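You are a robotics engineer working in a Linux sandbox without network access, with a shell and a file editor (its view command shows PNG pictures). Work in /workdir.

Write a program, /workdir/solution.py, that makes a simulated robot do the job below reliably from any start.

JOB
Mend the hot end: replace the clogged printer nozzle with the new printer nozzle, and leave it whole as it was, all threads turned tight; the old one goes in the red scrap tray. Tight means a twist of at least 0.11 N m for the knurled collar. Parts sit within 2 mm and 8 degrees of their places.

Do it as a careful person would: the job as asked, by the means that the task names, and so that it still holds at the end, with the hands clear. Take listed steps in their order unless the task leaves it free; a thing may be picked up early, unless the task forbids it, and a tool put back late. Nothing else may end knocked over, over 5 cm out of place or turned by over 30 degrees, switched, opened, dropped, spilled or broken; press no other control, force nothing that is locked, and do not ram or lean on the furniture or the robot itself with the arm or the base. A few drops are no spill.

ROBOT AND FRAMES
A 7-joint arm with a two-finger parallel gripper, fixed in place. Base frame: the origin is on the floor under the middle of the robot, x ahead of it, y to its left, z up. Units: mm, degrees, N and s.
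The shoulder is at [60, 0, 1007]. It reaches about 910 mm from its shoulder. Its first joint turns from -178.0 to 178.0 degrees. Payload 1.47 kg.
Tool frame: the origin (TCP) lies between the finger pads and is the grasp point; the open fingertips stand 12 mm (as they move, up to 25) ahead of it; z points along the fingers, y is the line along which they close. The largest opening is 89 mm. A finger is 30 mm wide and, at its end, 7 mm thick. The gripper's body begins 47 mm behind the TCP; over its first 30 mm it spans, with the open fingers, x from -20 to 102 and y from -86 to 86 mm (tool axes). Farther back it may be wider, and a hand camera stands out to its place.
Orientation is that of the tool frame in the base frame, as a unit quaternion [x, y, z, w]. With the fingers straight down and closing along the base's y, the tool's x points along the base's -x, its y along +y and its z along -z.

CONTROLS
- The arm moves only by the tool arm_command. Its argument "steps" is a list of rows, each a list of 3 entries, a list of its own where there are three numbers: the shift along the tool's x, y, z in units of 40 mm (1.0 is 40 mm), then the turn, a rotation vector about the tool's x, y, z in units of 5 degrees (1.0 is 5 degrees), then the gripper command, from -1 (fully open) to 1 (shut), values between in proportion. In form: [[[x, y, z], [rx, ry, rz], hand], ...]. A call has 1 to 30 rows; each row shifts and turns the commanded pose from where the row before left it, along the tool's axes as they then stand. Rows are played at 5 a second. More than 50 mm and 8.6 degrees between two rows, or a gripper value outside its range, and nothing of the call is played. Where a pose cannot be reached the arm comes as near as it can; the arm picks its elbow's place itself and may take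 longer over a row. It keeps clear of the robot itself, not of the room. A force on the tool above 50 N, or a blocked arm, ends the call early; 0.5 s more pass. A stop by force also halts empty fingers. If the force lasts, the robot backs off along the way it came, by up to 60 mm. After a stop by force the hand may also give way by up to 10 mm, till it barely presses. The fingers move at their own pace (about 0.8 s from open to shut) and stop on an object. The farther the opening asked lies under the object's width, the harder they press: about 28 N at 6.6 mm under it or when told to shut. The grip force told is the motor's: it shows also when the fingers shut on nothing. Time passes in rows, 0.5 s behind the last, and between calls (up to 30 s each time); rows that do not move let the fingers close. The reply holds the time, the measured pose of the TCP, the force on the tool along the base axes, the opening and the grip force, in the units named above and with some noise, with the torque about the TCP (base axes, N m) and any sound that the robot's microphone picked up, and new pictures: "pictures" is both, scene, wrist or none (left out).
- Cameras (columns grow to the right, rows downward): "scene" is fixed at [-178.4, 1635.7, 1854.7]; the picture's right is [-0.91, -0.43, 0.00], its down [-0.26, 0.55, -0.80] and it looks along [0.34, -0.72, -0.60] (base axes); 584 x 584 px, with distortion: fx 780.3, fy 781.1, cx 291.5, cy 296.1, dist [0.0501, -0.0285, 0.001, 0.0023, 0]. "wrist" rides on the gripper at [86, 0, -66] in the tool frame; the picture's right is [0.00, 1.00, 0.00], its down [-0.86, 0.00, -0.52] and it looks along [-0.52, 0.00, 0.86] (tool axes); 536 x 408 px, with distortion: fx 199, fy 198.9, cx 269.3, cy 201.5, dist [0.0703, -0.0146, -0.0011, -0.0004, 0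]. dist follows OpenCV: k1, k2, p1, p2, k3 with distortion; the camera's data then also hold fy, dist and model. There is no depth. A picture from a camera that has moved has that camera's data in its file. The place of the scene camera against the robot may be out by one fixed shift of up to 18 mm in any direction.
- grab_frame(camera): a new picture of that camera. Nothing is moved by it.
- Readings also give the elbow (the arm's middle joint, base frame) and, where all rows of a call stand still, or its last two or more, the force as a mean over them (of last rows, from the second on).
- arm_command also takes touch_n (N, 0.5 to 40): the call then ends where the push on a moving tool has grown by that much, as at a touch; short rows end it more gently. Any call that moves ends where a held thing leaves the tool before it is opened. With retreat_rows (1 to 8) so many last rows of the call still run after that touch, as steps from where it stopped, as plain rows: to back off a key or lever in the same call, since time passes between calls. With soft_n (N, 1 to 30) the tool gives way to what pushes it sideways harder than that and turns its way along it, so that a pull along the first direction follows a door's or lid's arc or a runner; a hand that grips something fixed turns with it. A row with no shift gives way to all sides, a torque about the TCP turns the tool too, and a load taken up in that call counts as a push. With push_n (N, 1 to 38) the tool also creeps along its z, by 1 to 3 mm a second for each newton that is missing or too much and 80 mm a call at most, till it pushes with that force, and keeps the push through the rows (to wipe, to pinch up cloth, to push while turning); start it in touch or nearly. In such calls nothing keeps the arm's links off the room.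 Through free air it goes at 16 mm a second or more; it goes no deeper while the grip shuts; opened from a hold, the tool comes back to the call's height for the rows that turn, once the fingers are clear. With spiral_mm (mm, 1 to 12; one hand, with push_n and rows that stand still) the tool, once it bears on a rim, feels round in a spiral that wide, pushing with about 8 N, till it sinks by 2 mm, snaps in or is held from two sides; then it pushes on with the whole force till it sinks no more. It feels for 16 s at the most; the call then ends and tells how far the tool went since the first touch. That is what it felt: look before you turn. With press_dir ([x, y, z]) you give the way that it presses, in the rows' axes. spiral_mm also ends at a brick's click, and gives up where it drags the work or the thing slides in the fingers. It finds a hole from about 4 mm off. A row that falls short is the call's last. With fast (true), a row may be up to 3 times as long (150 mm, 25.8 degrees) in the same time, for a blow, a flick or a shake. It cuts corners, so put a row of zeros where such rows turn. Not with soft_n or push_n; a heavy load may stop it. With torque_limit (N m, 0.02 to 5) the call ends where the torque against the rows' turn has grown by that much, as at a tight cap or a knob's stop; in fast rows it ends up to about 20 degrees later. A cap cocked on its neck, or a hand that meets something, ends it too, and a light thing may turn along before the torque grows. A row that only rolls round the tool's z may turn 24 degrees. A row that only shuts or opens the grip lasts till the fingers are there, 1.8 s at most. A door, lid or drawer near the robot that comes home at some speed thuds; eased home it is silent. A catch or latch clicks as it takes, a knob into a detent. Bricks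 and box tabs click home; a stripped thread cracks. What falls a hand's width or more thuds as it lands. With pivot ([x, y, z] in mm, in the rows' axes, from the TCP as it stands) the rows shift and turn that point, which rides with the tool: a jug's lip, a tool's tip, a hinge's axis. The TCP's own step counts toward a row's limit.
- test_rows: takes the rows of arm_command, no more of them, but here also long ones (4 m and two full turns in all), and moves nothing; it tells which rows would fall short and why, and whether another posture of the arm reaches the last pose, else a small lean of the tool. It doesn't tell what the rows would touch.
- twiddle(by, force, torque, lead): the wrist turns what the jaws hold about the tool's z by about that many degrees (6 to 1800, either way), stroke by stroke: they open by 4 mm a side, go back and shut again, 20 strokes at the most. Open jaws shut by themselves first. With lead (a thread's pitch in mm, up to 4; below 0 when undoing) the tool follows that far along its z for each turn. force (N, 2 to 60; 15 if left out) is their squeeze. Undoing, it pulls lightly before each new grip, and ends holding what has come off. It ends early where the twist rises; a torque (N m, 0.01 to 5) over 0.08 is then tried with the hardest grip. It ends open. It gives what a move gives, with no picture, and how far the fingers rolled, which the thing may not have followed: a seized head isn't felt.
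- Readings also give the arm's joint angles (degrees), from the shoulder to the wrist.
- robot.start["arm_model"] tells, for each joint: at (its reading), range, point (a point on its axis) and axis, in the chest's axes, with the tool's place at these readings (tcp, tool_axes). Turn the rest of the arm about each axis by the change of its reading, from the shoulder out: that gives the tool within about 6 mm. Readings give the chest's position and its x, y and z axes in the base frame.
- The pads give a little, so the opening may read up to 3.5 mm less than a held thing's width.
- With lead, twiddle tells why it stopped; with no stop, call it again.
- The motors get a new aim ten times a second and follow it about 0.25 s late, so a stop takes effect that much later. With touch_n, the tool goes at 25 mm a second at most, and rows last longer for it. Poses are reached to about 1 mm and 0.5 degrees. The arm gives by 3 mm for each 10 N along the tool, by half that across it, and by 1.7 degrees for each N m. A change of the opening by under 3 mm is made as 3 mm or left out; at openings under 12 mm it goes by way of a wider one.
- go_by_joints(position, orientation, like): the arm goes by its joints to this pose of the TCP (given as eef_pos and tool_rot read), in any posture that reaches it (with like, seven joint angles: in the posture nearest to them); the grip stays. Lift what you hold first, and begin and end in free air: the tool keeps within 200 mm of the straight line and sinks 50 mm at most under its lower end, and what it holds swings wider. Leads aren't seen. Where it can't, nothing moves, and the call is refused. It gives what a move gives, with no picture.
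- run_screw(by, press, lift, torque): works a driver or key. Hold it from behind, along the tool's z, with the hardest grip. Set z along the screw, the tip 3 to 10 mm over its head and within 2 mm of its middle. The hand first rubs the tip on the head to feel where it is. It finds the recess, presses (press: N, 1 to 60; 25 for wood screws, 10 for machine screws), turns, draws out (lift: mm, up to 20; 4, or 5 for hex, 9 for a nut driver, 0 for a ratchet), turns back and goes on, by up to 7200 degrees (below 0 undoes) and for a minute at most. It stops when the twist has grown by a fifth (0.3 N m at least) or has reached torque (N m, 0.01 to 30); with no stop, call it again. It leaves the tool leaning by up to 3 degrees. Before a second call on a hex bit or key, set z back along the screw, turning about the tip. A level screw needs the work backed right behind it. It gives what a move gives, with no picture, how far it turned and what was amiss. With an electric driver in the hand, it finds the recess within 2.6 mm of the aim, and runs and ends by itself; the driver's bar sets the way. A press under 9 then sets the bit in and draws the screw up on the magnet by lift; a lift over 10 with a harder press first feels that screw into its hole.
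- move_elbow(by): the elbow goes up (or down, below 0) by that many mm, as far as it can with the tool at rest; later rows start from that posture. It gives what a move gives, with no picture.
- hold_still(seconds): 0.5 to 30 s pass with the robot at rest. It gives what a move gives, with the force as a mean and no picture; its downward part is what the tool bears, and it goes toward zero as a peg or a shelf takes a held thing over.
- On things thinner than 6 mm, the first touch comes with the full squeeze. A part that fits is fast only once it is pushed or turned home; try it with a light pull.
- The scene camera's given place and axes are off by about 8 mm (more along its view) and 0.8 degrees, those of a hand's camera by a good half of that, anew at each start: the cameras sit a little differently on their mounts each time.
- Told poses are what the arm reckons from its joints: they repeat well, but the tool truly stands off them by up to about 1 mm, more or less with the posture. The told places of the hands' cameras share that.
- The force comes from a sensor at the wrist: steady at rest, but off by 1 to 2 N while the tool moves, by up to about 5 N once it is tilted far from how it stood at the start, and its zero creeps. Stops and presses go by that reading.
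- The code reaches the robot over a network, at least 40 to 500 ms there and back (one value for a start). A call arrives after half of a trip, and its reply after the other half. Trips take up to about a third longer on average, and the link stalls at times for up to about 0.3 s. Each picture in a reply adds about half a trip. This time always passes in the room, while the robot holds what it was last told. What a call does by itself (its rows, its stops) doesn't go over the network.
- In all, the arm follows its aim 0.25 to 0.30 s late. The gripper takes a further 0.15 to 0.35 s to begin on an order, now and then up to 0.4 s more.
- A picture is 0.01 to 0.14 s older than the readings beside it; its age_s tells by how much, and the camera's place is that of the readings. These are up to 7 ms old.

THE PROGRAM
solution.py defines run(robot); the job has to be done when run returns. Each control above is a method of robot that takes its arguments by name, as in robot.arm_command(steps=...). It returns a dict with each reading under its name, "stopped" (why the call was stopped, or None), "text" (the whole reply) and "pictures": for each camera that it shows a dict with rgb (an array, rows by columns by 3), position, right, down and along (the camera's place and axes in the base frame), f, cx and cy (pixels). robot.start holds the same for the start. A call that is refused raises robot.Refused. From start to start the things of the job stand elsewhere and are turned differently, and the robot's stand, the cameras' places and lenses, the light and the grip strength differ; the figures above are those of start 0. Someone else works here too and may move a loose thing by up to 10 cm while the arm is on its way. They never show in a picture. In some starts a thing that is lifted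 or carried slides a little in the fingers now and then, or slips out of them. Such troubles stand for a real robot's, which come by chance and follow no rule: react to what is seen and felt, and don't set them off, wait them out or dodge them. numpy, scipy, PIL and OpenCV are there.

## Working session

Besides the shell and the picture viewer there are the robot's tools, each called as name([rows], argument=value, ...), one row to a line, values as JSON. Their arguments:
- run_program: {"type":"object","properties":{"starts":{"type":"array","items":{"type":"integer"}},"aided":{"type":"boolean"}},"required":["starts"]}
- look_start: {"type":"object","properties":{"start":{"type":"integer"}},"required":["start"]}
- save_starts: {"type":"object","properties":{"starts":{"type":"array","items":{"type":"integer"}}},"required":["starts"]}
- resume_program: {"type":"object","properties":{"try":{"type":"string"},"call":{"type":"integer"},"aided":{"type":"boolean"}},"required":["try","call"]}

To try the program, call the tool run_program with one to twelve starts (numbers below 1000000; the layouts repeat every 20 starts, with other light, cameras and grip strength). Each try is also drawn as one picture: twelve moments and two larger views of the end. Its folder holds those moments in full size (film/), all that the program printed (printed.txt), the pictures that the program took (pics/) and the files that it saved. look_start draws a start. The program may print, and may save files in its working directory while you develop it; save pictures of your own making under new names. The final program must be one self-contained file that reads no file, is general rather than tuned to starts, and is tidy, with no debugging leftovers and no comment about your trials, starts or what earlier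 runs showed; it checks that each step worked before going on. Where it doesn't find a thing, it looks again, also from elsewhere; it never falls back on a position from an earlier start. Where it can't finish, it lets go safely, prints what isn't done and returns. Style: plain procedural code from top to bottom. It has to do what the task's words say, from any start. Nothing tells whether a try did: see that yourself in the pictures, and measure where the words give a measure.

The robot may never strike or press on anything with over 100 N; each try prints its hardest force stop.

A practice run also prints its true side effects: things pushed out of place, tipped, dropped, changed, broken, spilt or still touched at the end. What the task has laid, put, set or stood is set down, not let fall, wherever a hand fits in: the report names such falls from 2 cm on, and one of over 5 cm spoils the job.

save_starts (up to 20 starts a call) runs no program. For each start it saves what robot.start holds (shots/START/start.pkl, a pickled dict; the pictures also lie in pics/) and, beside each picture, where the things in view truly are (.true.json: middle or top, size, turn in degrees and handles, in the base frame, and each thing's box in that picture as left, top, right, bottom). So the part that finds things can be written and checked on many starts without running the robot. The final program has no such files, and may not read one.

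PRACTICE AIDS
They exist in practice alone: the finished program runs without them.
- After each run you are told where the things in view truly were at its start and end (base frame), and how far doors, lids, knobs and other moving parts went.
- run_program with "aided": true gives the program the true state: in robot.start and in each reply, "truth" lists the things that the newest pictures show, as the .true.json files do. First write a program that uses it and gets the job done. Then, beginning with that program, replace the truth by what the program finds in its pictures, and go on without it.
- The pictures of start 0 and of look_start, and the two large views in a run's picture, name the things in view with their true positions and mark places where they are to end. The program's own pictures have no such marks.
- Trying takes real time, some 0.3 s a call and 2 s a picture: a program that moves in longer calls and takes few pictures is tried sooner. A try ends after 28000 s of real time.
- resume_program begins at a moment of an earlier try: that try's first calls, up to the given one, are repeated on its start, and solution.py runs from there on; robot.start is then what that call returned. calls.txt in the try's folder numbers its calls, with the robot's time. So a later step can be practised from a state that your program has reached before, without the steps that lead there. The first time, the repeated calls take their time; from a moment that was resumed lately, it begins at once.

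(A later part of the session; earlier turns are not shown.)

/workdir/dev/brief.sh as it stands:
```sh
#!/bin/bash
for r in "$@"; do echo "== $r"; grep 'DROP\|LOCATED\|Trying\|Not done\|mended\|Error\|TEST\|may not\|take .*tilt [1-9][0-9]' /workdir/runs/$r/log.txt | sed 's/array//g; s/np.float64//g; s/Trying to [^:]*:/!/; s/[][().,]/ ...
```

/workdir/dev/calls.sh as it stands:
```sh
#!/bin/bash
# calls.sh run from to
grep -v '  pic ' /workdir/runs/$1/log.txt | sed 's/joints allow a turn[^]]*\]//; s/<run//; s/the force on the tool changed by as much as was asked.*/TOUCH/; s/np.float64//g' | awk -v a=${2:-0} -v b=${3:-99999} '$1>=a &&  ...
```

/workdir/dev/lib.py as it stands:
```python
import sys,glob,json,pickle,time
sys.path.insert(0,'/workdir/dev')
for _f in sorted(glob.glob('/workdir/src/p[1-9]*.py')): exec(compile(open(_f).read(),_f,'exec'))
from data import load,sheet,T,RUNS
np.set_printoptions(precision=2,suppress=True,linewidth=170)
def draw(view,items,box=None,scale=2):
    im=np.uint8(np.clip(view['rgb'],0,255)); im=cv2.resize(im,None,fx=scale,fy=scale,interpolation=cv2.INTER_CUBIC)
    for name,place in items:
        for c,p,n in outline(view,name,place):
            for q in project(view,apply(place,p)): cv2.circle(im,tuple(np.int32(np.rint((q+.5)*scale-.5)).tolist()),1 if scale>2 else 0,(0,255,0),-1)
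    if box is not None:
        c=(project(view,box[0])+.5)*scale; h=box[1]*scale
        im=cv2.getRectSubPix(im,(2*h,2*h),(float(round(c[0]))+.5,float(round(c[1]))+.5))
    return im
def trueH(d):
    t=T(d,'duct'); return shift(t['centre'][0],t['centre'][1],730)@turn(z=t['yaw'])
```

run_program(starts=[46,47,48,49,50,51,52], aided=true)

```text
start 46: the program ran to its end; ended at 661 s after 284 calls; force stops 0; side effects: none; picture: runs/036_start46/film.png
truly, at the start (base frame, mm): new printer nozzle middle [286.0, 481.0, 756.0], turned -85.0 degrees; blue silicone sock middle [410.0, 350.0, 791.0], turned -90.0 degrees; orange cooling duct middle [410.0, 350.0, 798.0], turned -90.0 degrees; clogged printer nozzle middle [410.0, 350.0, 793.0], turned -90.0 degrees; red scrap tray top [280.0, 103.0, 734.0], turned -101.0 degrees; red scrap tray middle [280.0, 103.0, 741.0], turned -101.0 degrees; control unit leaflet middle [631.0, 165.0, 863.0], turned 90.0 degrees; skate bearing middle [420.0, -202.0, 750.0], turned -146.0 degrees; yellow axle pin middle [311.0, -224.0, 745.0], turned -90.0 degrees; skate bearing middle [420.0, -248.0, 750.0], turned -146.0 degrees
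truly, at the end (base frame, mm): new printer nozzle middle [410.0, 350.0, 793.0], turned -84.0 degrees; blue silicone sock middle [410.0, 350.0, 791.0], turned -89.0 degrees; orange cooling duct middle [410.0, 350.0, 798.0], turned -90.0 degrees; clogged printer nozzle middle [277.0, 102.0, 760.0], turned -146.0 degrees; red scrap tray top [280.0, 103.0, 734.0], turned -101.0 degrees; red scrap tray middle [280.0, 103.0, 741.0], turned -101.0 degrees; yellow axle pin middle [311.0, -224.0, 745.0], turned -90.0 degrees; yellow axle pin middle [311.0, -270.0, 745.0], turned -90.0 degrees; pin board middle [310.0, -270.0, 736.0], turned -90.0 degrees; bearing stand middle [420.0, -270.0, 741.0], turned -90.0 degrees; skate bearing middle [420.0, -294.0, 750.0], turned -147.0 degrees; control unit leaflet middle [631.0, 165.0, 863.0], turned 90.0 degrees; yellow axle pin middle [311.0, -316.0, 745.0], turned -90.0 degrees; skate bearing middle [420.0, -338.0, 751.0], turned -90.0 degrees; turntable leaflet middle [629.0, -265.0, 863.0], turned -90.0 degrees

start 47: the program ran to its end; ended at 600 s after 262 calls; force stops 0; side effects: none; picture: runs/036_start47/film.png
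truly, at the start (base frame, mm): new printer nozzle middle [423.0, 384.0, 756.0], turned -67.0 degrees; blue silicone sock middle [460.0, 300.0, 791.0], turned -90.0 degrees; orange cooling duct middle [460.0, 300.0, 798.0], turned -90.0 degrees; clogged printer nozzle middle [460.0, 300.0, 793.0], turned -90.0 degrees; red scrap tray top [455.0, 119.0, 734.0], turned -65.0 degrees; nozzle stand middle [470.0, 560.0, 748.0], turned -90.0 degrees; red scrap tray middle [455.0, 119.0, 741.0], turned -65.0 degrees; hot end leaflet middle [659.0, 535.0, 850.0], turned -94.0 degrees
truly, at the end (base frame, mm): new printer nozzle middle [460.0, 300.0, 793.0], turned -67.0 degrees; blue silicone sock middle [460.0, 300.0, 791.0], turned -89.0 degrees; orange cooling duct middle [460.0, 300.0, 798.0], turned -90.0 degrees; clogged printer nozzle middle [457.0, 118.0, 760.0], turned -85.0 degrees; red scrap tray top [455.0, 119.0, 734.0], turned -65.0 degrees; red scrap tray middle [455.0, 119.0, 741.0], turned -65.0 degrees; control unit leaflet middle [681.0, 115.0, 863.0], turned 90.0 degrees; skate bearing middle [470.0, -252.0, 750.0], turned -146.0 degrees; yellow axle pin middle [361.0, -274.0, 745.0], turned -90.0 degrees

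start 48: the program ran to its end; ended at 1114 s after 481 calls; force stops 0; side effects: none; picture: runs/036_start48/film.png
truly, at the start (base frame, mm): new printer nozzle middle [530.0, 652.0, 756.0], turned 96.0 degrees; blue silicone sock middle [460.0, 400.0, 791.0], turned -90.0 degrees; orange cooling duct middle [460.0, 400.0, 798.0], turned -90.0 degrees; clogged printer nozzle middle [460.0, 400.0, 793.0], turned -90.0 degrees; red scrap tray top [502.0, 152.0, 734.0], turned -70.0 degrees; red scrap tray middle [502.0, 152.0, 741.0], turned -70.0 degrees
truly, at the end (base frame, mm): new printer nozzle middle [460.0, 400.0, 793.0], turned 160.0 degrees; blue silicone sock middle [460.0, 400.0, 791.0], turned -100.0 degrees; orange cooling duct middle [460.0, 400.0, 798.0], turned -90.0 degrees; clogged printer nozzle middle [501.0, 153.0, 760.0], turned -61.0 degrees; red scrap tray top [502.0, 152.0, 734.0], turned -70.0 degrees; red scrap tray middle [502.0, 152.0, 741.0], turned -70.0 degrees; control unit leaflet middle [681.0, 215.0, 863.0], turned 90.0 degrees; skate bearing middle [470.0, -152.0, 750.0], turned -146.0 degrees; skate bearing middle [470.0, -198.0, 750.0], turned -146.0 degrees; yellow axle pin middle [361.0, -174.0, 745.0], turned -90.0 degrees; stepper driver middle [859.0, 216.0, 749.0], turned 90.0 degrees; bearing stand middle [470.0, -220.0, 741.0], turned -90.0 degrees; turntable leaflet middle [679.0, -215.0, 863.0], turned -90.0 degrees; grey parts caddy middle [885.0, 150.0, 737.0], turned 90.0 degrees; skate bearing middle [470.0, -244.0, 750.0], turned -147.0 degrees; yellow axle pin middle [361.0, -220.0, 745.0], turned -90.0 degrees

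start 49: the program ran to its end; ended at 1043 s after 499 calls; force stops 0; side effects: none; picture: runs/036_start49/film.png
truly, at the start (base frame, mm): new printer nozzle middle [78.0, 427.0, 756.0], turned -32.0 degrees; blue silicone sock middle [149.0, 573.0, 791.0], turned -45.0 degrees; orange cooling duct middle [149.0, 573.0, 798.0], turned -45.0 degrees; clogged printer nozzle middle [149.0, 573.0, 793.0], turned -45.0 degrees; red scrap tray top [254.0, 327.0, 734.0], turned -17.0 degrees
truly, at the end (base frame, mm): new printer nozzle middle [148.0, 573.0, 793.0], turned -30.0 degrees; blue silicone sock middle [148.0, 572.0, 791.0], turned -59.0 degrees; orange cooling duct middle [149.0, 573.0, 798.0], turned 135.0 degrees; clogged printer nozzle middle [254.0, 321.0, 760.0], turned -47.0 degrees; red scrap tray top [256.0, 323.0, 734.0], turned -16.0 degrees; red scrap tray middle [256.0, 323.0, 741.0], turned -16.0 degrees; control unit leaflet middle [436.0, 598.0, 863.0], turned 135.0 degrees; skate bearing middle [546.0, 189.0, 750.0], turned -101.0 degrees; yellow axle pin middle [484.0, 96.0, 745.0], turned -45.0 degrees; skate bearing middle [578.0, 157.0, 750.0], turned -101.0 degrees; yellow axle pin middle [517.0, 64.0, 745.0], turned -45.0 degrees; pin board middle [516.0, 64.0, 736.0], turned -45.0 degrees; bearing stand middle [594.0, 141.0, 741.0], turned -45.0 degrees; skate bearing middle [611.0, 124.0, 750.0], turned -102.0 degrees; yellow axle pin middle [549.0, 31.0, 745.0], turned -45.0 degrees

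start 50: the program ran to its end; ended at 746 s after 329 calls; force stops 0; side effects: none; picture: runs/036_start50/film.png
truly, at the start (base frame, mm): new printer nozzle middle [200.0, 512.0, 756.0], turned -167.0 degrees; blue silicone sock middle [290.0, 431.0, 791.0], turned -45.0 degrees; orange cooling duct middle [290.0, 431.0, 798.0], turned -45.0 degrees; clogged printer nozzle middle [290.0, 431.0, 793.0], turned -45.0 degrees; red scrap tray top [449.0, 215.0, 734.0], turned -36.0 degrees; nozzle stand middle [113.0, 622.0, 748.0], turned -45.0 degrees; red scrap tray middle [449.0, 215.0, 741.0], turned -36.0 degrees; hot end leaflet middle [256.0, 734.0, 850.0], turned -44.0 degrees
truly, at the end (base frame, mm): new printer nozzle middle [290.0, 431.0, 793.0], turned -168.0 degrees; blue silicone sock middle [290.0, 431.0, 791.0], turned -39.0 degrees; orange cooling duct middle [290.0, 431.0, 798.0], turned 135.0 degrees; clogged printer nozzle middle [449.0, 213.0, 760.0], turned -51.0 degrees; red scrap tray top [449.0, 215.0, 734.0], turned -36.0 degrees; red scrap tray middle [449.0, 215.0, 741.0], turned -36.0 degrees; control unit leaflet middle [577.0, 457.0, 863.0], turned 135.0 degrees; skate bearing middle [687.0, 48.0, 750.0], turned -101.0 degrees; yellow axle pin middle [625.0, -45.0, 745.0], turned -45.0 degrees; skate bearing middle [720.0, 15.0, 750.0], turned -101.0 degrees; yellow axle pin middle [658.0, -78.0, 745.0], turned -45.0 degrees; bearing stand middle [735.0, 0.0, 741.0], turned -45.0 degrees; pin board middle [658.0, -78.0, 736.0], turned -45.0 degrees; skate bearing middle [752.0, -17.0, 750.0], turned -102.0 degrees; yellow axle pin middle [690.0, -110.0, 745.0], turned -45.0 degrees; turntable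 leaflet middle [879.0, 151.0, 863.0], turned -45.0 degrees

start 51: the program ran to its end; ended at 761 s after 271 calls; force stops 0; side effects: none; picture: runs/036_start51/film.png
truly, at the start (base frame, mm): new printer nozzle middle [499.0, 439.0, 756.0], turned 0.0 degrees; blue silicone sock middle [460.0, 350.0, 791.0], turned -90.0 degrees; orange cooling duct middle [460.0, 350.0, 798.0], turned -90.0 degrees; clogged printer nozzle middle [460.0, 350.0, 793.0], turned -90.0 degrees; red scrap tray top [343.0, 160.0, 734.0], turned -59.0 degrees; red scrap tray middle [343.0, 160.0, 741.0], turned -59.0 degrees; control unit leaflet middle [681.0, 165.0, 863.0], turned 90.0 degrees
truly, at the end (base frame, mm): new printer nozzle middle [460.0, 350.0, 793.0], turned 0.0 degrees; blue silicone sock middle [460.0, 350.0, 791.0], turned -84.0 degrees; orange cooling duct middle [460.0, 350.0, 798.0], turned 90.0 degrees; clogged printer nozzle middle [340.0, 160.0, 760.0], turned -148.0 degrees; red scrap tray top [343.0, 160.0, 734.0], turned -59.0 degrees; red scrap tray middle [343.0, 160.0, 741.0], turned -59.0 degrees; control unit leaflet middle [681.0, 165.0, 863.0], turned 90.0 degrees; yellow axle pin middle [361.0, -224.0, 745.0], turned -90.0 degrees

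start 52: the program ran to its end; ended at 1053 s after 478 calls; force stops 0; side effects: none; picture: runs/036_start52/film.png
truly, at the start (base frame, mm): new printer nozzle middle [10.0, 548.0, 756.0], turned -146.0 degrees; blue silicone sock middle [150.0, 560.0, 791.0], turned 0.0 degrees; orange cooling duct middle [150.0, 560.0, 798.0], turned 0.0 degrees; clogged printer nozzle middle [150.0, 560.0, 793.0], turned 0.0 degrees; red scrap tray top [431.0, 482.0, 734.0], turned 17.0 degrees; red scrap tray middle [431.0, 482.0, 741.0], turned 17.0 degrees; nozzle stand middle [-110.0, 570.0, 748.0], turned 0.0 degrees; control unit leaflet middle [335.0, 781.0, 863.0], turned -180.0 degrees
truly, at the end (base frame, mm): new printer nozzle middle [150.0, 560.0, 793.0], turned -146.0 degrees; blue silicone sock middle [150.0, 560.0, 791.0], turned 6.0 degrees; orange cooling duct middle [150.0, 560.0, 798.0], turned -180.0 degrees; clogged printer nozzle middle [431.0, 481.0, 742.0], turned 117.0 degrees; red scrap tray top [431.0, 482.0, 734.0], turned 17.0 degrees; red scrap tray middle [431.0, 482.0, 741.0], turned 17.0 degrees; yellow axle pin middle [724.0, 461.0, 745.0], turned 0.0 degrees; control unit leaflet middle [335.0, 781.0, 863.0], turned -180.0 degrees; skate bearing middle [748.0, 570.0, 750.0], turned -56.0 degrees; yellow axle pin middle [770.0, 461.0, 745.0], turned 0.0 degrees; pin board middle [770.0, 460.0, 736.0], turned 0.0 degrees; bearing stand middle [770.0, 570.0, 741.0], turned 0.0 degrees; skate bearing middle [794.0, 570.0, 750.0], turned -57.0 degrees; skate bearing middle [838.0, 570.0, 751.0], turned 0.0 degrees; turntable leaflet middle [765.0, 779.0, 863.0], turned 0.0 degrees
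```

```bash
cd /workdir; dev/brief.sh $(ls runs | grep '^036') | grep -v ' L new nozzle.* 2[56] 0 true\| take '
```

```text
== 036_start46
 87 DROP duct -130 -40 105
 110 L duct -60 -35 21 7 true -59 -35 22 8
 360 ! the collar is not where it was
 384 L collar -70 -133 6 0 true -70 -133 6 0
 407 DROP collar -70 -133 99
 430 L collar -77 -139 5 0 true -76 -139 6 0
 659 The hot end is mended
== 036_start47
 109 DROP sock -120 -110 51
 132 L sock -123 -109 15 0 true -123 -109 14 0
 279 DROP old nozzle 1 -0 84
 287 L old nozzle -0 -0 62 0 true -1 -0 63 0
 358 ! the collar is not where it was
 384 L collar -160 -82 6 0 true -161 -82 6 0
 598 The hot end is mended
== 036_start48
 66 L new nozzle -252 69 26 7 true -253 66 26 0
 97 DROP duct 130 -50 51
 121 L duct 150 -65 17 0 true 150 -66 18 0
 148 DROP sock 0 -120 51
 173 L sock -3 -121 14 0 true -2 -122 14 0
 295 ! the collar slipped out of the fingers
 320 L collar -74 -57 5 180 true -0 -1 66 0
 351 DROP collar -77 -58 82
 378 L collar -69 -58 5 180 true -69 -60 7 180
 649 L collar -124 -78 14 90 true -125 -80 14 90
 702 L collar -110 -143 6 0 true -110 -144 6 0
 747 DROP old nozzle 23 4 84
 755 L old nozzle -0 -0 62 0 true -0 -1 63 0
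 975 DROP sock -2 -97 100
 997 L sock -2 -122 14 0 true -2 -122 14 0
 1112 The hot end is mended
== 036_start49
 106 DROP sock -20 -120 105
 128 L sock -20 -85 18 90 true -20 -85 17 90
 156 ! the sock is not where it was
 181 L sock -20 -85 18 90 true -20 -85 17 90
 208 ! the sock is not where it was
 233 L sock -20 -85 17 90 true -20 -85 17 90
 297 L sock -20 -128 14 0 true -20 -128 13 0
 435 DROP collar -39 -21 105
 458 L collar -6 -112 6 180 true 0 1 65 0
 490 L sock -24 -153 14 0 true -24 -154 13 0
 589 L collar -122 -73 13 90 true -122 -73 13 90
 642 L collar 131 -116 6 0 true 131 -115 5 0
 712 DROP new nozzle 55 -153 80
 934 DROP duct 65 -15 100
 959 L duct 142 -103 15 59 true 142 -103 15 59
 1041 The hot end is mended
== 036_start50
 11 ! the hot end is not where it seemed to be
 23 ! the hot end is not where it seemed to be
 455 DROP sock -110 -90 33
 476 L sock -110 -90 14 0 true -110 -90 13 0
 526 DROP duct 130 -50 83
 550 L duct 125 28 18 180 true 125 28 17 180
 614 L duct -130 -50 18 180 true -131 -51 17 180
 659 L duct -42 -121 15 59 true -42 -121 15 59
 744 The hot end is mended
== 036_start51
 264 DROP collar -0 -100 105
 293 L collar -4 -90 6 0 true -5 -90 6 0
 530 DROP sock 130 -19 83
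 558 L sock 131 -20 14 0 true 130 -19 14 0
 634 DROP duct -109 -42 100
 664 L duct -17 -59 17 65 true -18 -59 18 66
 758 The hot end is mended
== 036_start52
 107 DROP duct 130 -50 51
 130 L duct 173 -136 18 180 true 173 -136 18 180
 182 L duct -17 -121 15 59 true -18 -120 16 59
 364 DROP old nozzle 93 -27 84
 433 L old nozzle 122 -30 44 100 true 121 -30 44 98
 525 DROP collar -18 -15 100
 657 TEST 15 16 17 18 19 row 12: the arm would meet the robot's body; short by 110 mm and 10 degrees; another 
 657 TEST w 14 15 16 17 18 row 14: the arm would meet the robot's body; short by 370 mm and 00 degrees; anothe
 657 TEST 17 18 19 20 21 22 row 5: the arm would meet the robot's body; short by 60 mm and 40 degrees; another
 657 TEST 1 22 23 24 row 7: joint 3 7 at its end 1 is at the shoulder; short by 20 mm and 30 degrees; another 
 657 TEST 15 16 17 18 19 row 12: the arm would meet the robot's body; short by 110 mm and 10 degrees; another 
 657 TEST w 14 15 16 17 18 row 14: the arm would meet the robot's body; short by 370 mm and 00 degrees; anothe
 657 TEST 17 18 19 20 21 22 row 5: the arm would meet the robot's body; short by 60 mm and 40 degrees; another
 657 TEST 1 22 23 24 row 7: joint 3 7 at its end 1 is at the shoulder; short by 20 mm and 30 degrees; another 
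 665 TEST d fall short: row 21 row 21: the arm would meet the robot's body; short by 250 mm and 20 degrees; an
 665 TEST d fall short: row 27 row 27: the arm would meet the robot's body; short by 200 mm and 00 degrees; an
 665 TEST 20 21 22 23 row 8: joint 7 at its end 1 is at the shoulder; short by 60 mm and 40 degrees; another p
 665 TEST 1 12 13 14 15 16 row 9: the arm would meet the robot's body; short by 00 mm and 220 degrees; another
 665 TEST d fall short: row 21 row 21: the arm would meet the robot's body; short by 250 mm and 20 degrees; an
 665 TEST d fall short: row 27 row 27: the arm would meet the robot's body; short by 200 mm and 00 degrees; an
 665 TEST 20 21 22 23 row 8: joint 7 at its end 1 is at the shoulder; short by 60 mm and 40 degrees; another p
 665 TEST 1 12 13 14 15 16 row 9: the arm would meet the robot's body; short by 00 mm and 220 degrees; another
 665 TEST : row 15 16 17 18 row 15: the arm would meet the robot's body; short by 150 mm and 70 degrees; anoth
 747 L collar -27 -106 6 0 true -28 -105 6 0
 1051 The hot end is mended
```

```bash
cd /workdir; dev/calls.sh 036_start50 0 45 130 | grep -v 'snap<snap'; for r in 46 47 49; do grep -B3 'not where it was' runs/036_start$r/log.txt | grep 'refit\|pic\|Trying' | cut -c1-90; done; grep 'inspect \|LOCATED' runs/036_start52/log.txt | grep -v '  call\|  pic' | awk '$1>525 && $1<750' | cut -c1-130; grep 'refit collar' runs/036_start4[67]/log.txt | cut -c1-90; cat dev/t6.py
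```

```text
    0   call 1 set_gap<find_hot_end<carry_out 1  [175.6 348.3 995.6] F [-0.05, -0.03, 0.01] gap 88.8 0.0 
    1   call 3 drive<drive<travel<find_hot_end 12  [ -0.2 -90.1 319.8] F [-0.03, 0.01, -0.25] gap 88.8 0.1 
   11 Trying to find the hot end: the hot end is not where it seemed to be.
   11   call 5 set_gap<free_hand<carry_out 1  [ -0.2 -90.1 319.8] F [-0.1, 0.08, -0.4] gap 88.8 0.0 
   13   call 6 drive<drive<free_hand<carry_out 3  [ -0.2 -90.1 319.8] F [-0.09, 0.07, -0.42] gap 88.8 0.0 
   14   call 7 set_gap<find_hot_end<carry_out 1  [ -0.2 -90.1 319.8] F [-0.09, 0.09, -0.43] gap 88.8 0.1 
   15   call 9 drive<drive<travel<find_hot_end 7  [ -0.  -90.  320.5] F [-0.05, 0.2, -0.17] gap 88.8 0.0 
   23 Trying to find the hot end: the hot end is not where it seemed to be.
   23   call 11 set_gap<free_hand<carry_out 1  [ -0.1 -90.  320.5] F [-0.11, 0.25, -0.16] gap 88.8 0.0 
   25   call 12 drive<drive<free_hand<carry_out 3  [ -0.1 -90.  320.5] F [-0.12, 0.23, -0.16] gap 88.8 0.2 
   26   call 13 set_gap<find_hot_end<carry_out 1  [ -0.  -90.  320.5] F [-0.09, 0.22, -0.17] gap 88.8 0.0 
   27   call 15 drive<drive<travel<find_hot_end 7  [  0.1 -90.  319.6] F [-0.11, 0.12, -0.16] gap 88.8 0.2 
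   36 Trying to find the hot end: the hot end is not where it seemed to be.
   36   call 17 set_gap<free_hand<carry_out 1  [  0.1 -90.  319.6] F [-0.11, 0.12, -0.16] gap 88.8 0.0 
   38   call 18 drive<drive<free_hand<carry_out 3  [  0.1 -90.  319.6] F [-0.14, 0.13, -0.17] gap 88.8 0.1 
   39   call 19 set_gap<find_hot_end<carry_out 1  [  0.  -90.  319.6] F [-0.12, 0.15, -0.16] gap 88.8 0.0 
   40   call 21 drive<drive<travel<find_hot_end 7  [  0.  -90.  319.6] F [-0.16, 0.01, -0.32] gap 88.8 0.1 
  360   pic 30 reach_round<take
  360 refit collar 0.05 [3.4 6.5 0. ]
  360 Trying to screw the collar tight: the collar is not where it was.
  358   pic 31 reach_round<take
  358 refit collar 0.01 [ 5.8 -7.6  0. ]
  358 Trying to screw the collar tight: the collar is not where it was.
  156   pic 19 reach_round<take
  156 refit sock 0.22 [ 0.4  0.1 -0. ]
  156 Trying to take off the sock: the sock is not where it was.
  208   pic 27 reach_round<take
  208 refit sock 0.21 [ 0.4 -0.5 -0. ]
  208 Trying to take off the sock: the sock is not where it was.
  546 inspect collar [ -26. -106.    6.] [(0.65, 0, 1), (0.65, 0, 0), (0.65, 0, 2), (0.61, 4, 8)]
  563 inspect collar [-70.  17.  14.] [(0.2, 137, 30), (0.16, 41, 34), (0.08, 90, 0), (0.03, 89, 13)]
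  584 inspect collar [ 0.  0. 80.] [(0.6, 88, 21), (0.56, 169, 27), (0.48, 172, 18), (0.47, 90, 7)]
  614 inspect collar [-423.  -54.   14.] [(0.31, 90, 1), (0.3, 90, 2), (0.29, 89, 8), (0.28, 90, 3)]
  640 inspect collar [-163. -226.   14.] [(0.32, 90, 1), (0.32, 90, 2), (0.32, 90, 3), (0.32, 90, 4)]
  708 inspect collar [-284. -218.   14.] [(0.37, 90, 10), (0.37, 90, 11), (0.3, 90, 8), (0.3, 90, 9)]
  732 inspect collar [ 263. -132.   14.] [(0.31, 90, 0), (0.24, 90, 7), (0.23, 90, 1), (0.23, 90, 2)]
  747 inspect collar [ 326. -114.   14.] [(0.37, 140, 32), (0.28, 90, 7), (0.28, 90, 8), (0.27, 90, 9)]
  747 LOCATED collar (array([ -27., -106.,    6.]), 0) true [(array([ -28., -105.,    6.]), 0)]
runs/036_start46/log.txt:  291 refit collar 0.97 [-0.2 -0.1 -0. ]
runs/036_start46/log.txt:  360 refit collar 0.05 [3.4 6.5 0. ]
runs/036_start46/log.txt:  396 refit collar 0.96 [ 0.2 -0.6  0. ]
runs/036_start46/log.txt:  400 refit collar 0.94 [-0.3 -0.2  0.1]
runs/036_start46/log.txt:  443 refit collar 0.96 [-0.2 -0.6  0.1]
runs/036_start46/log.txt:  446 refit collar 0.93 [-0.2  0.   0.1]
runs/036_start47/log.txt:  263 refit collar 0.91 [-0.9  0.1 -0. ]
runs/036_start47/log.txt:  358 refit collar 0.01 [ 5.8 -7.6  0. ]
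runs/036_start47/log.txt:  400 refit collar 0.91 [-0.2  0.   0. ]
runs/036_start47/log.txt:  404 refit collar 0.8 [0.1 0.  0.1]
from lib import *
for s in range(20):
    d=pickle.load(open('/workdir/shots/%d/start.pkl'%s,'rb'))
    tr=json.load(open('/workdir/shots/%d/pics/000_scene.true.json'%s))['things']
    t=next(x for x in tr if 'duct' in x['name'])
    line='%2d'%s
    for cam in ('scene','wrist'):
        v=make_view(d,cam); 
        if cam=='wrist': arm['mount']=inverse(v['tool'])@v['told']
        arm.setdefault('mount',np.eye(4))
        t0=time.time()
        c=candidates('hot end',[v],(shift(60,0,730),(-850,850),(-850,850)),14)
        good=[(a,p) for a,p in c if length(p[:2,3]-t['centre'][:2])<45]; bad=[a for a,p in c if length(p[:2,3]-t['centre'][:2])>=45]
        line+=' | %s true %s  false %.2f %.1fs'%(cam,'%.2f e%4.1f y%5.1f'%(good[0][0],length(good[0][1][:2,3]-t['centre'][:2]),wrap(2*(bearing(good[0][1][:3,0])-t['yaw']))/2) if good else '      none       ',max(bad+[0]),time.time()-t0)
    print(line)
```

```bash
cd /workdir; wc -l src/*.py; cat src/p1_geometry.py src/p2_things.py
```

```text
   81 src/p1_geometry.py
   79 src/p2_things.py
  307 src/p3_vision.py
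  111 src/p4_space.py
  169 src/p5_motion.py
  256 src/p6_finding.py
  252 src/p7_handling.py
  213 src/p8_job.py
 1468 total
"""Replace the clogged nozzle of a printer hot end.

The duct, the sock and the collar come off, the clogged nozzle goes into the scrap tray, the new one
goes in, and the three parts go back on. Things are found by fitting their outlines to the pictures.
Poses are 4 x 4 matrices in the base frame (mm); a thing's origin is the middle of its foot.
"""
import itertools

import cv2
import numpy as np
from scipy.spatial.transform import Rotation

# ---------------------------------------------------------------- geometry

UP = np.array([0.0, 0.0, 1.0])


def pose(rotation=np.eye(3), point=(0, 0, 0)):
    matrix = np.eye(4)
    matrix[:3, :3], matrix[:3, 3] = rotation, point
    return matrix


def shift(x=0.0, y=0.0, z=0.0):
    return pose(point=(x, y, z))


def turn(x=0.0, y=0.0, z=0.0):
    """Pose turned by a rotation vector given in degrees."""
    return pose(cv2.Rodrigues(np.radians([x, y, z]))[0])


def pointing_down(heading, lean=0.0):
    """Tool axes with the camera's side opposite the heading; a positive lean lifts that side."""
    return turn(z=heading) @ turn(y=180 + lean)


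def apply(matrix, points):
    """Points carried by a pose, or by each of a stack of poses."""
    return np.asarray(points, float) @ np.swapaxes(matrix[..., :3, :3], -1, -2) + (
        matrix[..., None, :3, 3] if matrix.ndim > 2 else matrix[:3, 3])


def inverse(matrix):
    return np.linalg.inv(matrix)


def length(vectors):
    return np.linalg.norm(vectors, axis=-1)


def unit(vectors):
    return vectors / np.maximum(length(vectors), 1e-9)[..., None]


def wrap(degrees):
    return (degrees + 180) % 360 - 180


def bearing(vector):
    return np.degrees(np.arctan2(vector[..., 1], vector[..., 0]))


def angle(a, b):
    return np.degrees(np.arccos(np.clip(np.sum(unit(a) * unit(b), -1), -1, 1)))


def tilt(matrix):
    return angle(matrix[..., :3, 2], UP)


def turned(*profile, x=0.0):
    """Corner points of a convex turned solid, from (height, radius) pairs."""
    a = np.linspace(0, 2 * np.pi, 36, endpoint=False)
    return np.vstack([np.c_[x + r * np.cos(a), r * np.sin(a), np.full(len(a), z)] for z, r in profile])


def block(xs, ys, zs):
    return np.array([[x, y, z] for x in xs for y in ys for z in zs], float)


# ---------------------------------------------------------------- the things

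# For each colour: the contrasts (weights of red, green and blue) in which it stands out, and its ranges
# of hue (degrees), saturation and chroma.
COLOURS = {
    'orange': ([(1, 0, -1)], (8, 34), (0.22, 1), (22, 255)),
    'blue': ([(-0.3, -0.7, 1)], (205, 240), (0.33, 1), (22, 255)),
    'sky': ([(-1, 0, 1)], (186, 214), (0.16, 1), (22, 255)),
    'red': ([(1, -1, 0)], (-20, 11), (0.28, 1), (22, 255)),
    'brass': ([(0.5, 0.5, -1)], (31, 62), (0.42, 1), (22, 255)),
    'wood': ([(1, 0, -1)], (28, 56), (0.16, 0.55), (22, 255)),
    'brown': ([(-0.4, -0.3, -0.3), (0.8, -0.2, -0.9)], (-10, 42), (0.12, 0.6), (5, 48)),
    'steel': ([(0.33, 0.34, 0.33)], (0, 361), (0, 1), (0, 45)),
    'black': ([(-0.4, -0.3, -0.3)], (0, 361), (0, 1), (0, 45)),
}

DUCT = [turned((27.8, 24), (34.6, 24)), block((-31, 31), (-7.4, 7.4), (27.8, 34.6)),
        turned((0, 7.5), (34.6, 7.5), x=-31), turned((0, 7.5), (34.6, 7.5), x=31)]
NOZZLE = [turned((30.2, 7.9), (32.2, 7.9)), turned((32.2, 5.4), (46.1, 5.4), (52.3, 1.2))]
STEM = [turned((0, 2.7), (30.2, 2.7))]
PLATE = [block((-54.8, 54.8), (-40, 40), (1.5, 7.1))]
CORE = [turned((8, 14), (58, 14)), turned((58, 9), (66, 9)),
        turned((8, 6), (60, 6), x=-31), turned((8, 6), (60, 6), x=31)]
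TRAY_WALLS = [block((-50, 50), (-40, 40), (0, 4)), block((-50, -47), (-40, 40), (0, 22)), block((47, 50), (-40, 40), (0, 22)),
              block((-50, 50), (-40, -37), (0, 22)), block((-50, 50), (37, 40), (0, 22))]
SEAT = {'duct': 50.0, 'sock': 46.0, 'collar': 59.0, 'old nozzle': 36.0, 'new nozzle': 36.0}
LAYER = {'duct': 3, 'sock': 2, 'collar': 1, 'old nozzle': 0, 'new nozzle': 0}

# Each thing is a list of (colour, convex solids); earlier entries hide later ones.
SHAPES = {
    'hot end': [('orange', [solid + (0, 0, SEAT['duct']) for solid in DUCT]),
                (None, CORE + [turned((46, 18), (75, 18))]), ('sky', PLATE)],
    'mount': [(None, CORE), ('sky', PLATE)],
    'duct': [('orange', DUCT)],
    'sock': [('blue', [turned((0, 17.9), (28.3, 17.9))])],
    'collar': [('steel', [turned((0, 13.7), (12.8, 13.7))])],
    'old nozzle': [('brown', NOZZLE), ('steel', STEM)],
    'new nozzle': [('brass', NOZZLE), ('steel', STEM)],
    'tray': [('red', [block((-49.2, 49.2), (-39.5, 39.5), (0, 22))])],
    'stand': [('wood', [block((-55, 55), (-32, 32), (0, 6)), block((-45, 45), (-16, 16), (6, 36))])],
    'open fingers': [(None, [block((-17, 17), (side * 43.4, side * 58.4), (-35, -11)) for side in (-1, 1)]),
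                     ('black', [block((-13.7, 15.5), (side * 44.4, side * 51.9), (-15, 10.3)) for side in (-1, 1)])],
}
# Circles on the end faces, which tell top from bottom: height, radius and the way the face looks.
RINGS = {'collar': [(12.8, 6.4, 1), (12.8, 13.6, 1), (0, 9.0, -1), (0, 13.6, -1)],
         'sock': [(28.3, 6.9, 1), (0, 14.5, -1)]}
# Tilts (degrees) at which a thing rests on a flat surface.
RESTS = {'duct': (0, 59, 180), 'sock': (0, 90, 180), 'collar': (0, 90, 180), 'old nozzle': (0, 98), 'new nozzle': (0, 98)}
# Further tilts to look for: a nozzle's end easily comes to lie on something.
PROPPED = {'old nozzle': (58, 78, 118, 135), 'new nozzle': (58, 78, 118, 135)}

USUAL_BENCH_HEIGHT = 730.0      # only a first guess; the height is measured

world = {}      # the latest known pose of each thing
arm = {}        # the robot, its latest reading, and the correction of the hand camera's mount


def corners(name):
    return np.vstack([solid for _, solids in SHAPES[name] for solid in solids])


def middle(name):
    return np.array([0, 0, corners(name)[:, 2].max() / 2])


def fingertip(gap):
    """How far the fingertips stand ahead of the TCP at an opening."""
    return np.sqrt(55 ** 2 - (gap / 2 - 9) ** 2) - 30


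def hand_boxes(gap):
    """Fingers, links and body as (low corner, high corner) in the tool frame."""
    y, z = gap / 2, fingertip(gap)
    side = [((-15, y, z - 22), (15, y + 7, z)), ((-15, y, z - 45), (15, y + 14, z - 22)),
            ((-19, min(y, 16), -70), (19, y + 36, z - 45))]
    other = [((lo[0], -hi[1], lo[2]), (hi[0], -lo[1], hi[2])) for lo, hi in side]
    return np.array(side + other + [((-38, -60, -150), (38, 60, -60))], float)
```

```bash
cd /workdir; cat src/p3_vision.py
```

```text
# ---------------------------------------------------------------- pictures

def tool_pose(reading):
    return pose(Rotation.from_quat(reading['tool_rot']).as_matrix(), reading['eef_pos'])


def make_view(reading, camera):
    """A white-balanced picture with its camera and the state of the hand."""
    picture = reading['pictures'][camera]
    rgb = picture['rgb'].astype(np.float32)
    sample = rgb[::4, ::4].reshape(-1, 3)
    level = sample.mean(1)
    sample = sample[(level > 50) & (level < 220) & (np.ptp(sample, axis=1) < 0.35 * level)]
    if len(sample) > 100:
        rgb /= np.median(sample / sample.mean(1, keepdims=True), axis=0)
    axes = np.array([picture['right'], picture['down'], picture['along']], float).T
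    return {'rgb': rgb, 'on hand': camera == 'wrist', 'tool': tool_pose(reading), 'gap': reading['finger_gap'],
            'told': pose(Rotation.from_matrix(axes).as_matrix(), picture['position']),
            'focal': np.array([picture['f'], picture.get('fy', picture['f'])]),
            'centre': np.array([picture['cx'], picture['cy']]),
            'dist': np.array(picture.get('dist', np.zeros(5)), float), 'slopes': {}}


def camera_pose(view):
    return view['tool'] @ arm['mount'] if view['on hand'] else view['told']


def project(view, points):
    """Pixels of points; those far outside the field of view are pulled in to just outside it."""
    camera = camera_pose(view)
    local = (points - camera[:3, 3]) @ camera[:3, :3]
    flat = local[..., :2] / np.maximum(local[..., 2:], 1.0)
    flat = flat / np.maximum(length(flat) / 1.9, 1)[..., None]
    x, y = flat[..., 0], flat[..., 1]
    k1, k2, p1, p2, k3 = view['dist']
    r2 = x * x + y * y
    radial = 1 + r2 * (k1 + r2 * (k2 + r2 * k3))
    bent = np.stack([x * radial + 2 * p1 * x * y + p2 * (r2 + 2 * x * x),
                     y * radial + p1 * (r2 + 2 * y * y) + 2 * p2 * x * y], -1)
    return bent * view['focal'] + view['centre']


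def point_at_height(view, pixel, height):
    """Where a pixel's ray meets a level plane, or None."""
    bent = ((pixel - view['centre']) / view['focal']).reshape(1, 1, 2)
    camera = camera_pose(view)
    ray = camera[:3, :3] @ np.r_[cv2.undistortPoints(bent, np.eye(3), view['dist']).ravel(), 1]
    return camera[:3, 3] + ray * (height - camera[2, 3]) / ray[2] if ray[2] < -0.2 else None


def in_sight(view, points, margin=1.5):
    """Which points lie in the picture and are not behind the hand."""
    pixels = project(view, points)
    seen = np.all((pixels > 3) & (pixels < np.array(view['rgb'].shape[1::-1]) - 4), axis=1)
    if view['on hand']:
        to_tool = inverse(view['tool'])
        eye = apply(to_tool, camera_pose(view)[:3, 3])
        rays = (apply(to_tool, points) - eye)[:, None] + 1e-9
        boxes = hand_boxes(view['gap'])
        a, b = (boxes[:, 0] - margin - eye) / rays, (boxes[:, 1] + margin - eye) / rays
        enter, leave = np.minimum(a, b).max(-1), np.maximum(a, b).min(-1)
        seen &= ~np.any((enter < leave) & (enter < 1) & (leave > 0), axis=1)
    return seen


def slopes(view, colour):
    """Gradients over the picture of a colour's contrasts."""
    if colour not in view['slopes']:
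        contrasts = [cv2.GaussianBlur(view['rgb'] @ np.float32(weights), (0, 0), 0.7) for weights in COLOURS[colour][0]]
        view['slopes'][colour] = [np.dstack([cv2.Scharr(contrast, -1, 1, 0), cv2.Scharr(contrast, -1, 0, 1)]) / 32
                                  for contrast in contrasts]
    return view['slopes'][colour]


def has_colour(rgb, colour):
    """Which pixels are of a colour."""
    hue, saturation, value = cv2.split(cv2.cvtColor(rgb, cv2.COLOR_RGB2HSV))
    _, hues, saturations, chromas = COLOURS[colour]
    mask = (hue - hues[0]) % 360 < hues[1] - hues[0]
    for measure, (low, high) in ((saturation, saturations), (saturation * value, chromas)):
        mask &= (measure >= low) & (measure <= high)
    return mask


def likeness(rgb, colour, size):
    """Where a top view looks like a thing of a colour and a size (pixels).

    Steel parts are told by edges that run in all directions on a plain ground.
    """
    if colour != 'steel':
        near, around = (cv2.GaussianBlur(np.float32(has_colour(rgb, colour)), (0, 0), sigma) for sigma in (size / 3, size))
        return near - around
    plain = cv2.erode(np.uint8(has_colour(rgb, colour)), np.ones((5, 5)))
    dx, dy = (cv2.Scharr(np.log(rgb.max(2) + 25), -1, *order) * plain / 32 for order in ((1, 0), (0, 1)))
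    xx, xy, yy = (cv2.GaussianBlur(product, (0, 0), size / 3) for product in (dx * dx, dx * dy, dy * dy))
    return 3 * np.sqrt(np.maximum((xx + yy) / 2 - np.hypot((xx - yy) / 2, xy), 0))


# ---------------------------------------------------------------- outlines

def border(view, solid, place):
    """Points about 1.5 pixels apart on a convex solid's silhouette, with their outward normals."""
    pixels = project(view, apply(place, solid))
    hull = cv2.convexHull(np.float32(pixels), returnPoints=False)[:, 0]
    ahead = np.roll(hull, -1)
    sides = np.maximum(length(pixels[ahead] - pixels[hull]), 1e-6)
    ends = np.cumsum(sides)
    along = np.linspace(0, ends[-1], int(np.clip(ends[-1] / 1.5, 4, 200)), endpoint=False)
    side = np.searchsorted(ends, along, 'right')
    step = solid[ahead[side]] - solid[hull[side]]
    points = solid[ahead[side]] - step * ((ends[side] - along) / sides[side])[:, None]
    tangent = unit(project(view, apply(place, points + 0.01 * step)) - project(view, apply(place, points)))
    return points, tangent[:, ::-1] * (1, -1)


def outline(view, name, place):
    """The visible outline of a thing as a list of (colour, points in the thing's frame, normals)."""
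    covered = np.zeros(view['rgb'].shape[:2], np.uint8)
    limit = np.array(covered.shape[::-1]) - 1
    curves = []
    for colour, solids in SHAPES[name]:
        borders = [border(view, solid, place) for solid in solids]
        traces = [project(view, apply(place, points)) for points, _ in borders]
        for trace in traces:
            cv2.fillPoly(covered, [np.int32(trace * 8)], 1, shift=3)
        points, normals = (np.vstack(column) for column in zip(*borders))
        outside = np.clip(np.int32(np.rint(np.vstack(traces) + 1.7 * normals)), 0, limit)
        free = covered[outside[:, 1], outside[:, 0]] == 0
        if colour:
            curves.append((colour, points[free], normals[free]))
    eye = apply(inverse(place), camera_pose(view)[:3, 3])
    for height, radius, facing in RINGS.get(name, ()):
        if unit(eye - (0, 0, height))[2] * facing > 0.25:
            curves.append(('steel', *border(view, turned((height, radius)), place)))
    if name == 'open fingers':
        return curves
    seen = [in_sight(view, apply(place, points)) for _, points, _ in curves]
    return [(colour, points[ok], normals[ok]) for (colour, points, normals), ok in zip(curves, seen) if ok.any()]


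def edge_strength(view, colour, pixels, normals):
    """How strongly the contrast falls along the normals, counting only edges that run the right way."""
    slope = np.array([cv2.remap(field, np.float32(pixels), None, cv2.INTER_CUBIC) for field in slopes(view, colour)])
    fall = -np.sum(slope * normals[:, None], -1)
    fall = np.abs(fall) if colour == 'steel' else np.maximum(fall, 0)
    return np.max(fall * (fall / np.maximum(length(slope), 1e-3)) ** 4, axis=0)


def find_edges(view, name, place, reach):
    """Outline points, their normals, the pixels of the edges near them, and the edges' weights."""
    found = [(np.zeros((0, 3)), np.zeros((0, 2)), np.zeros((0, 2)), np.zeros(0))]
    offsets = np.arange(-reach, reach + 0.1, 0.25)
    for colour, points, normals in outline(view, name, place):
        pixels = project(view, apply(place, points))
        strength = edge_strength(view, colour, pixels[:, None] + offsets[:, None] * normals[:, None], normals)
        peaks = np.zeros_like(strength)
        peaks[:, 1:-1] = strength[:, 1:-1] * (strength[:, 1:-1] >= np.maximum(strength[:, 2:], strength[:, :-2]))
        best = np.argmax(peaks / (1 + (offsets / reach) ** 2), axis=1)
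        weights = np.clip((peaks[np.arange(len(best)), best] - 2) / 4, 0, 1)
        found.append((points, normals, pixels + offsets[best, None] * normals, weights))
    return [np.concatenate(column) for column in zip(*found)]


def support(view, name, place):
    """The share of a thing's visible outline that the picture bears out, all directions counting alike."""
    points, normals, edges, weights = find_edges(view, name, place, 2.0)
    miss = np.sum((project(view, apply(place, points)) - edges) * normals, -1)
    direction = np.int32(np.rint(bearing(normals) / 30)) % 12
    shares = 1 / (np.bincount(direction, minlength=12)[direction] + len(points) / 12)
    return np.sum(shares * weights * np.exp(-(miss / 1.2) ** 4)) / max(shares.sum(), 1e-9) * min(len(points) / 25, 1)


def fit(name, guess, views, play, reaches=(6, 3, 2, 2), axes=np.eye(4), calibrate=False):
    """Move a pose onto the edges in the views.

    play holds the expected shifts (mm) and turns (degrees) along the given axes. With calibrate, the
    hand camera's mount is fitted as well, except along the tool, which views from above don't show.
    """
    pivot = pose(axes[:3, :3], apply(guess, middle(name)))
    relative, mount = inverse(pivot) @ guess, arm['mount']
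    scale = np.r_[play, (6, 6, 0, 1, 1, 1) if calibrate else ()]
    free = np.flatnonzero(scale)

    def placed(x):
        change = x * scale
        if calibrate:
            arm['mount'] = shift(*change[6:9]) @ mount @ turn(*change[9:])
        return pivot @ shift(*change[:3]) @ turn(*change[3:6]) @ relative

    def misses(x):
        place = placed(x)
        return np.concatenate([np.sum((project(view, apply(place, points)) - edges) * normals, -1)
                               for view, (points, normals, edges, _) in zip(views, found)])

    x = np.zeros(len(scale))
    for reach in reaches:
        found = [find_edges(view, name, placed(x), reach) for view in views]
        strengths = np.concatenate([edges[3] for edges in found])
        miss = misses(x)
        jacobian = np.array([(misses(x + 1e-3 * step) - miss) / 1e-3 for step in np.eye(len(x))[free]]).T
        change = np.zeros(len(free))
        for _ in range(6):
            weights = strengths / (1 + ((miss + jacobian @ change) / (0.25 * reach)) ** 2)
            normal = jacobian.T * weights
            change = -np.linalg.solve(normal @ jacobian + np.eye(len(free)), normal @ miss + x[free])
        x[free] += change
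    return placed(x)


def slide(view, name, place, reach):
    """Shift a pose on the level by up to reach pixels to where its outline matches best: (score, pose)."""
    step = max(1.0, reach / 14)
    span = np.arange(-reach, reach + 0.1, step)
    shifts = np.stack(np.meshgrid(span, span), -1).reshape(-1, 2)
    total, count = np.zeros(len(shifts)), 0
    for colour, points, normals in outline(view, name, place):
        pixels = project(view, apply(place, points[::2]))
        strength = edge_strength(view, colour, pixels[:, None] + shifts, normals[::2])
        total += np.sum(strength / (strength + 4), axis=0)
        count += len(pixels)
    centre = apply(place, middle(name))
    moved = point_at_height(view, project(view, centre) + shifts[np.argmax(total)], centre[2])
    if moved is None:
        return 0.0, place
    return total.max() / max(count, 8), shift(*(moved - centre)) @ place


def resting_poses(name):
    """The ways a thing can rest on the level z = 0, with its coloured part over the origin."""
    poses = []
    for lean in RESTS.get(name, (0,)) + PROPPED.get(name, ()):
        round_way = lean in (0, 180) and name in SEAT and name != 'duct'
        for heading in (0,) if round_way else range(0, 180 if lean in (0, 180) else 360, 15):
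            rest = turn(z=heading) @ turn(x=lean)
            centre = apply(rest, np.vstack(SHAPES[name][0][1])).mean(0)
            poses.append(shift(-centre[0], -centre[1], -apply(rest, corners(name))[:, 2].min()) @ rest)
    return poses


def likely_spots(view, colour, solids, area, count):
    """Points over an area (frame, x range, y range) at which a view may show some solids; lone blobs come first."""
    frame, xs, ys = area
    low, high = np.vstack(solids).min(0), np.vstack(solids).max(0)
    step = max(1.5, (xs[1] - xs[0]) / 500)
    size = int(max(high[1] - low[1], 20) / step)
    x, y = np.meshgrid(np.arange(*xs, step), np.arange(*ys, step))
    points = apply(frame, np.dstack([x, y, np.full(x.shape, (low[2] + high[2]) / 2)]))
    top = cv2.remap(view['rgb'], np.float32(project(view, points)), None, cv2.INTER_LINEAR,
                    borderMode=cv2.BORDER_REPLICATE)
    score = likeness(top, colour, size)
    peaks = (score >= cv2.dilate(score, np.ones((size, size)))) & (score > 0.04)
    ring = cv2.circle(np.zeros((2 * size + 1, 2 * size + 1), np.uint8), (size, size), size, 1)
    spots = points[peaks][np.argsort((0.8 * cv2.dilate(score, ring) - score)[peaks])]
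    return spots[in_sight(view, spots, margin=4)][:count] if len(spots) else []


def colouring(view, name, place):
    """One if the picture has a thing's colour well within its outline, down to nought if it hasn't."""
    colour, solids = SHAPES[name][0]
    inner = apply(place, np.vstack([0.65 * solid + 0.35 * solid.mean(0) for solid in solids]))
    rgb = cv2.remap(view['rgb'], np.float32(project(view, inner))[None], None, cv2.INTER_LINEAR)
    seen = in_sight(view, inner)
    return min(np.sum(has_colour(rgb, colour) & seen) / max(0.35 * seen.sum(), 1), 1)


def agreement(views, name, place):
    """How well the views that have a thing in sight bear out its outline and colour."""
    probes = apply(place, corners(name)[::3])
    shares = np.array([in_sight(view, probes).mean() for view in views])
    return shares @ [support(view, name, place) * colouring(view, name, place) for view in views] / max(shares.sum(), 0.8)


def candidates(name, views, area, count=10):
    """Places in an area where the views show a thing at rest, as (agreement, pose), the best first."""
    found, level = [], area[0][2, 3]
    for view in views:
        eye = camera_pose(view)[:3, 3]
        for spot in [spot for layer in SHAPES[name][::2] for spot in likely_spots(view, *layer, area, count)]:
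            reach = max(4.0, (16 if name in SEAT else 30) * view['focal'][0] / length(spot - eye))
            tries = []
            for rest in resting_poses(name):
                height = level + apply(rest, (0, 0, spot[2] - level))[2]
                x, y, _ = eye + (spot - eye) * (eye[2] - height) / (eye[2] - spot[2])
                tries.append(slide(view, name, shift(x, y, level) @ rest, reach))
            for _, place in sorted(tries, key=lambda entry: -entry[0])[:4]:
                place = fit(name, place, views, (10, 10, 0.5, 0, 0, 20), (4, 2, 2))
                found.append((agreement(views, name, place), place))
    return sorted(found, key=lambda entry: -entry[0])


def odd_poses(name, views, centre):
    """Poses at any tilt, such as of a part that leans on something, in which some views show it near a point."""
    eyes = np.array([camera_pose(view)[:3, 3] for view in views])
    tries = []
    for lean in range(0, 181, 20):
        for heading in np.linspace(0, 360, int(1 + 17 * np.sin(np.radians(lean))), endpoint=False):
            for spin in range(0, 180, 20 if name == 'duct' else 180):
                place = shift(*centre) @ turn(z=heading) @ turn(x=lean) @ turn(z=spin) @ shift(*-middle(name))
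                scores, places = zip(*(slide(view, name, place, 24) for view in views))
                rays = unit(apply(np.array(places), [middle(name)])[:, 0] - eyes)
                across = np.eye(3) - rays[:, :, None] * rays[:, None] + 1e-3 * np.eye(3)
                meeting = np.linalg.solve(across.sum(0), np.einsum('nij,nj->i', across, eyes - centre))
                tries.append((sum(scores), shift(*meeting) @ place))
    tries.sort(key=lambda entry: -entry[0])
    return [fit(name, place, views, (8, 8, 8, 15, 15, 15), (8, 6, 4, 3, 2, 2)) for _, place in tries[:10]]
```

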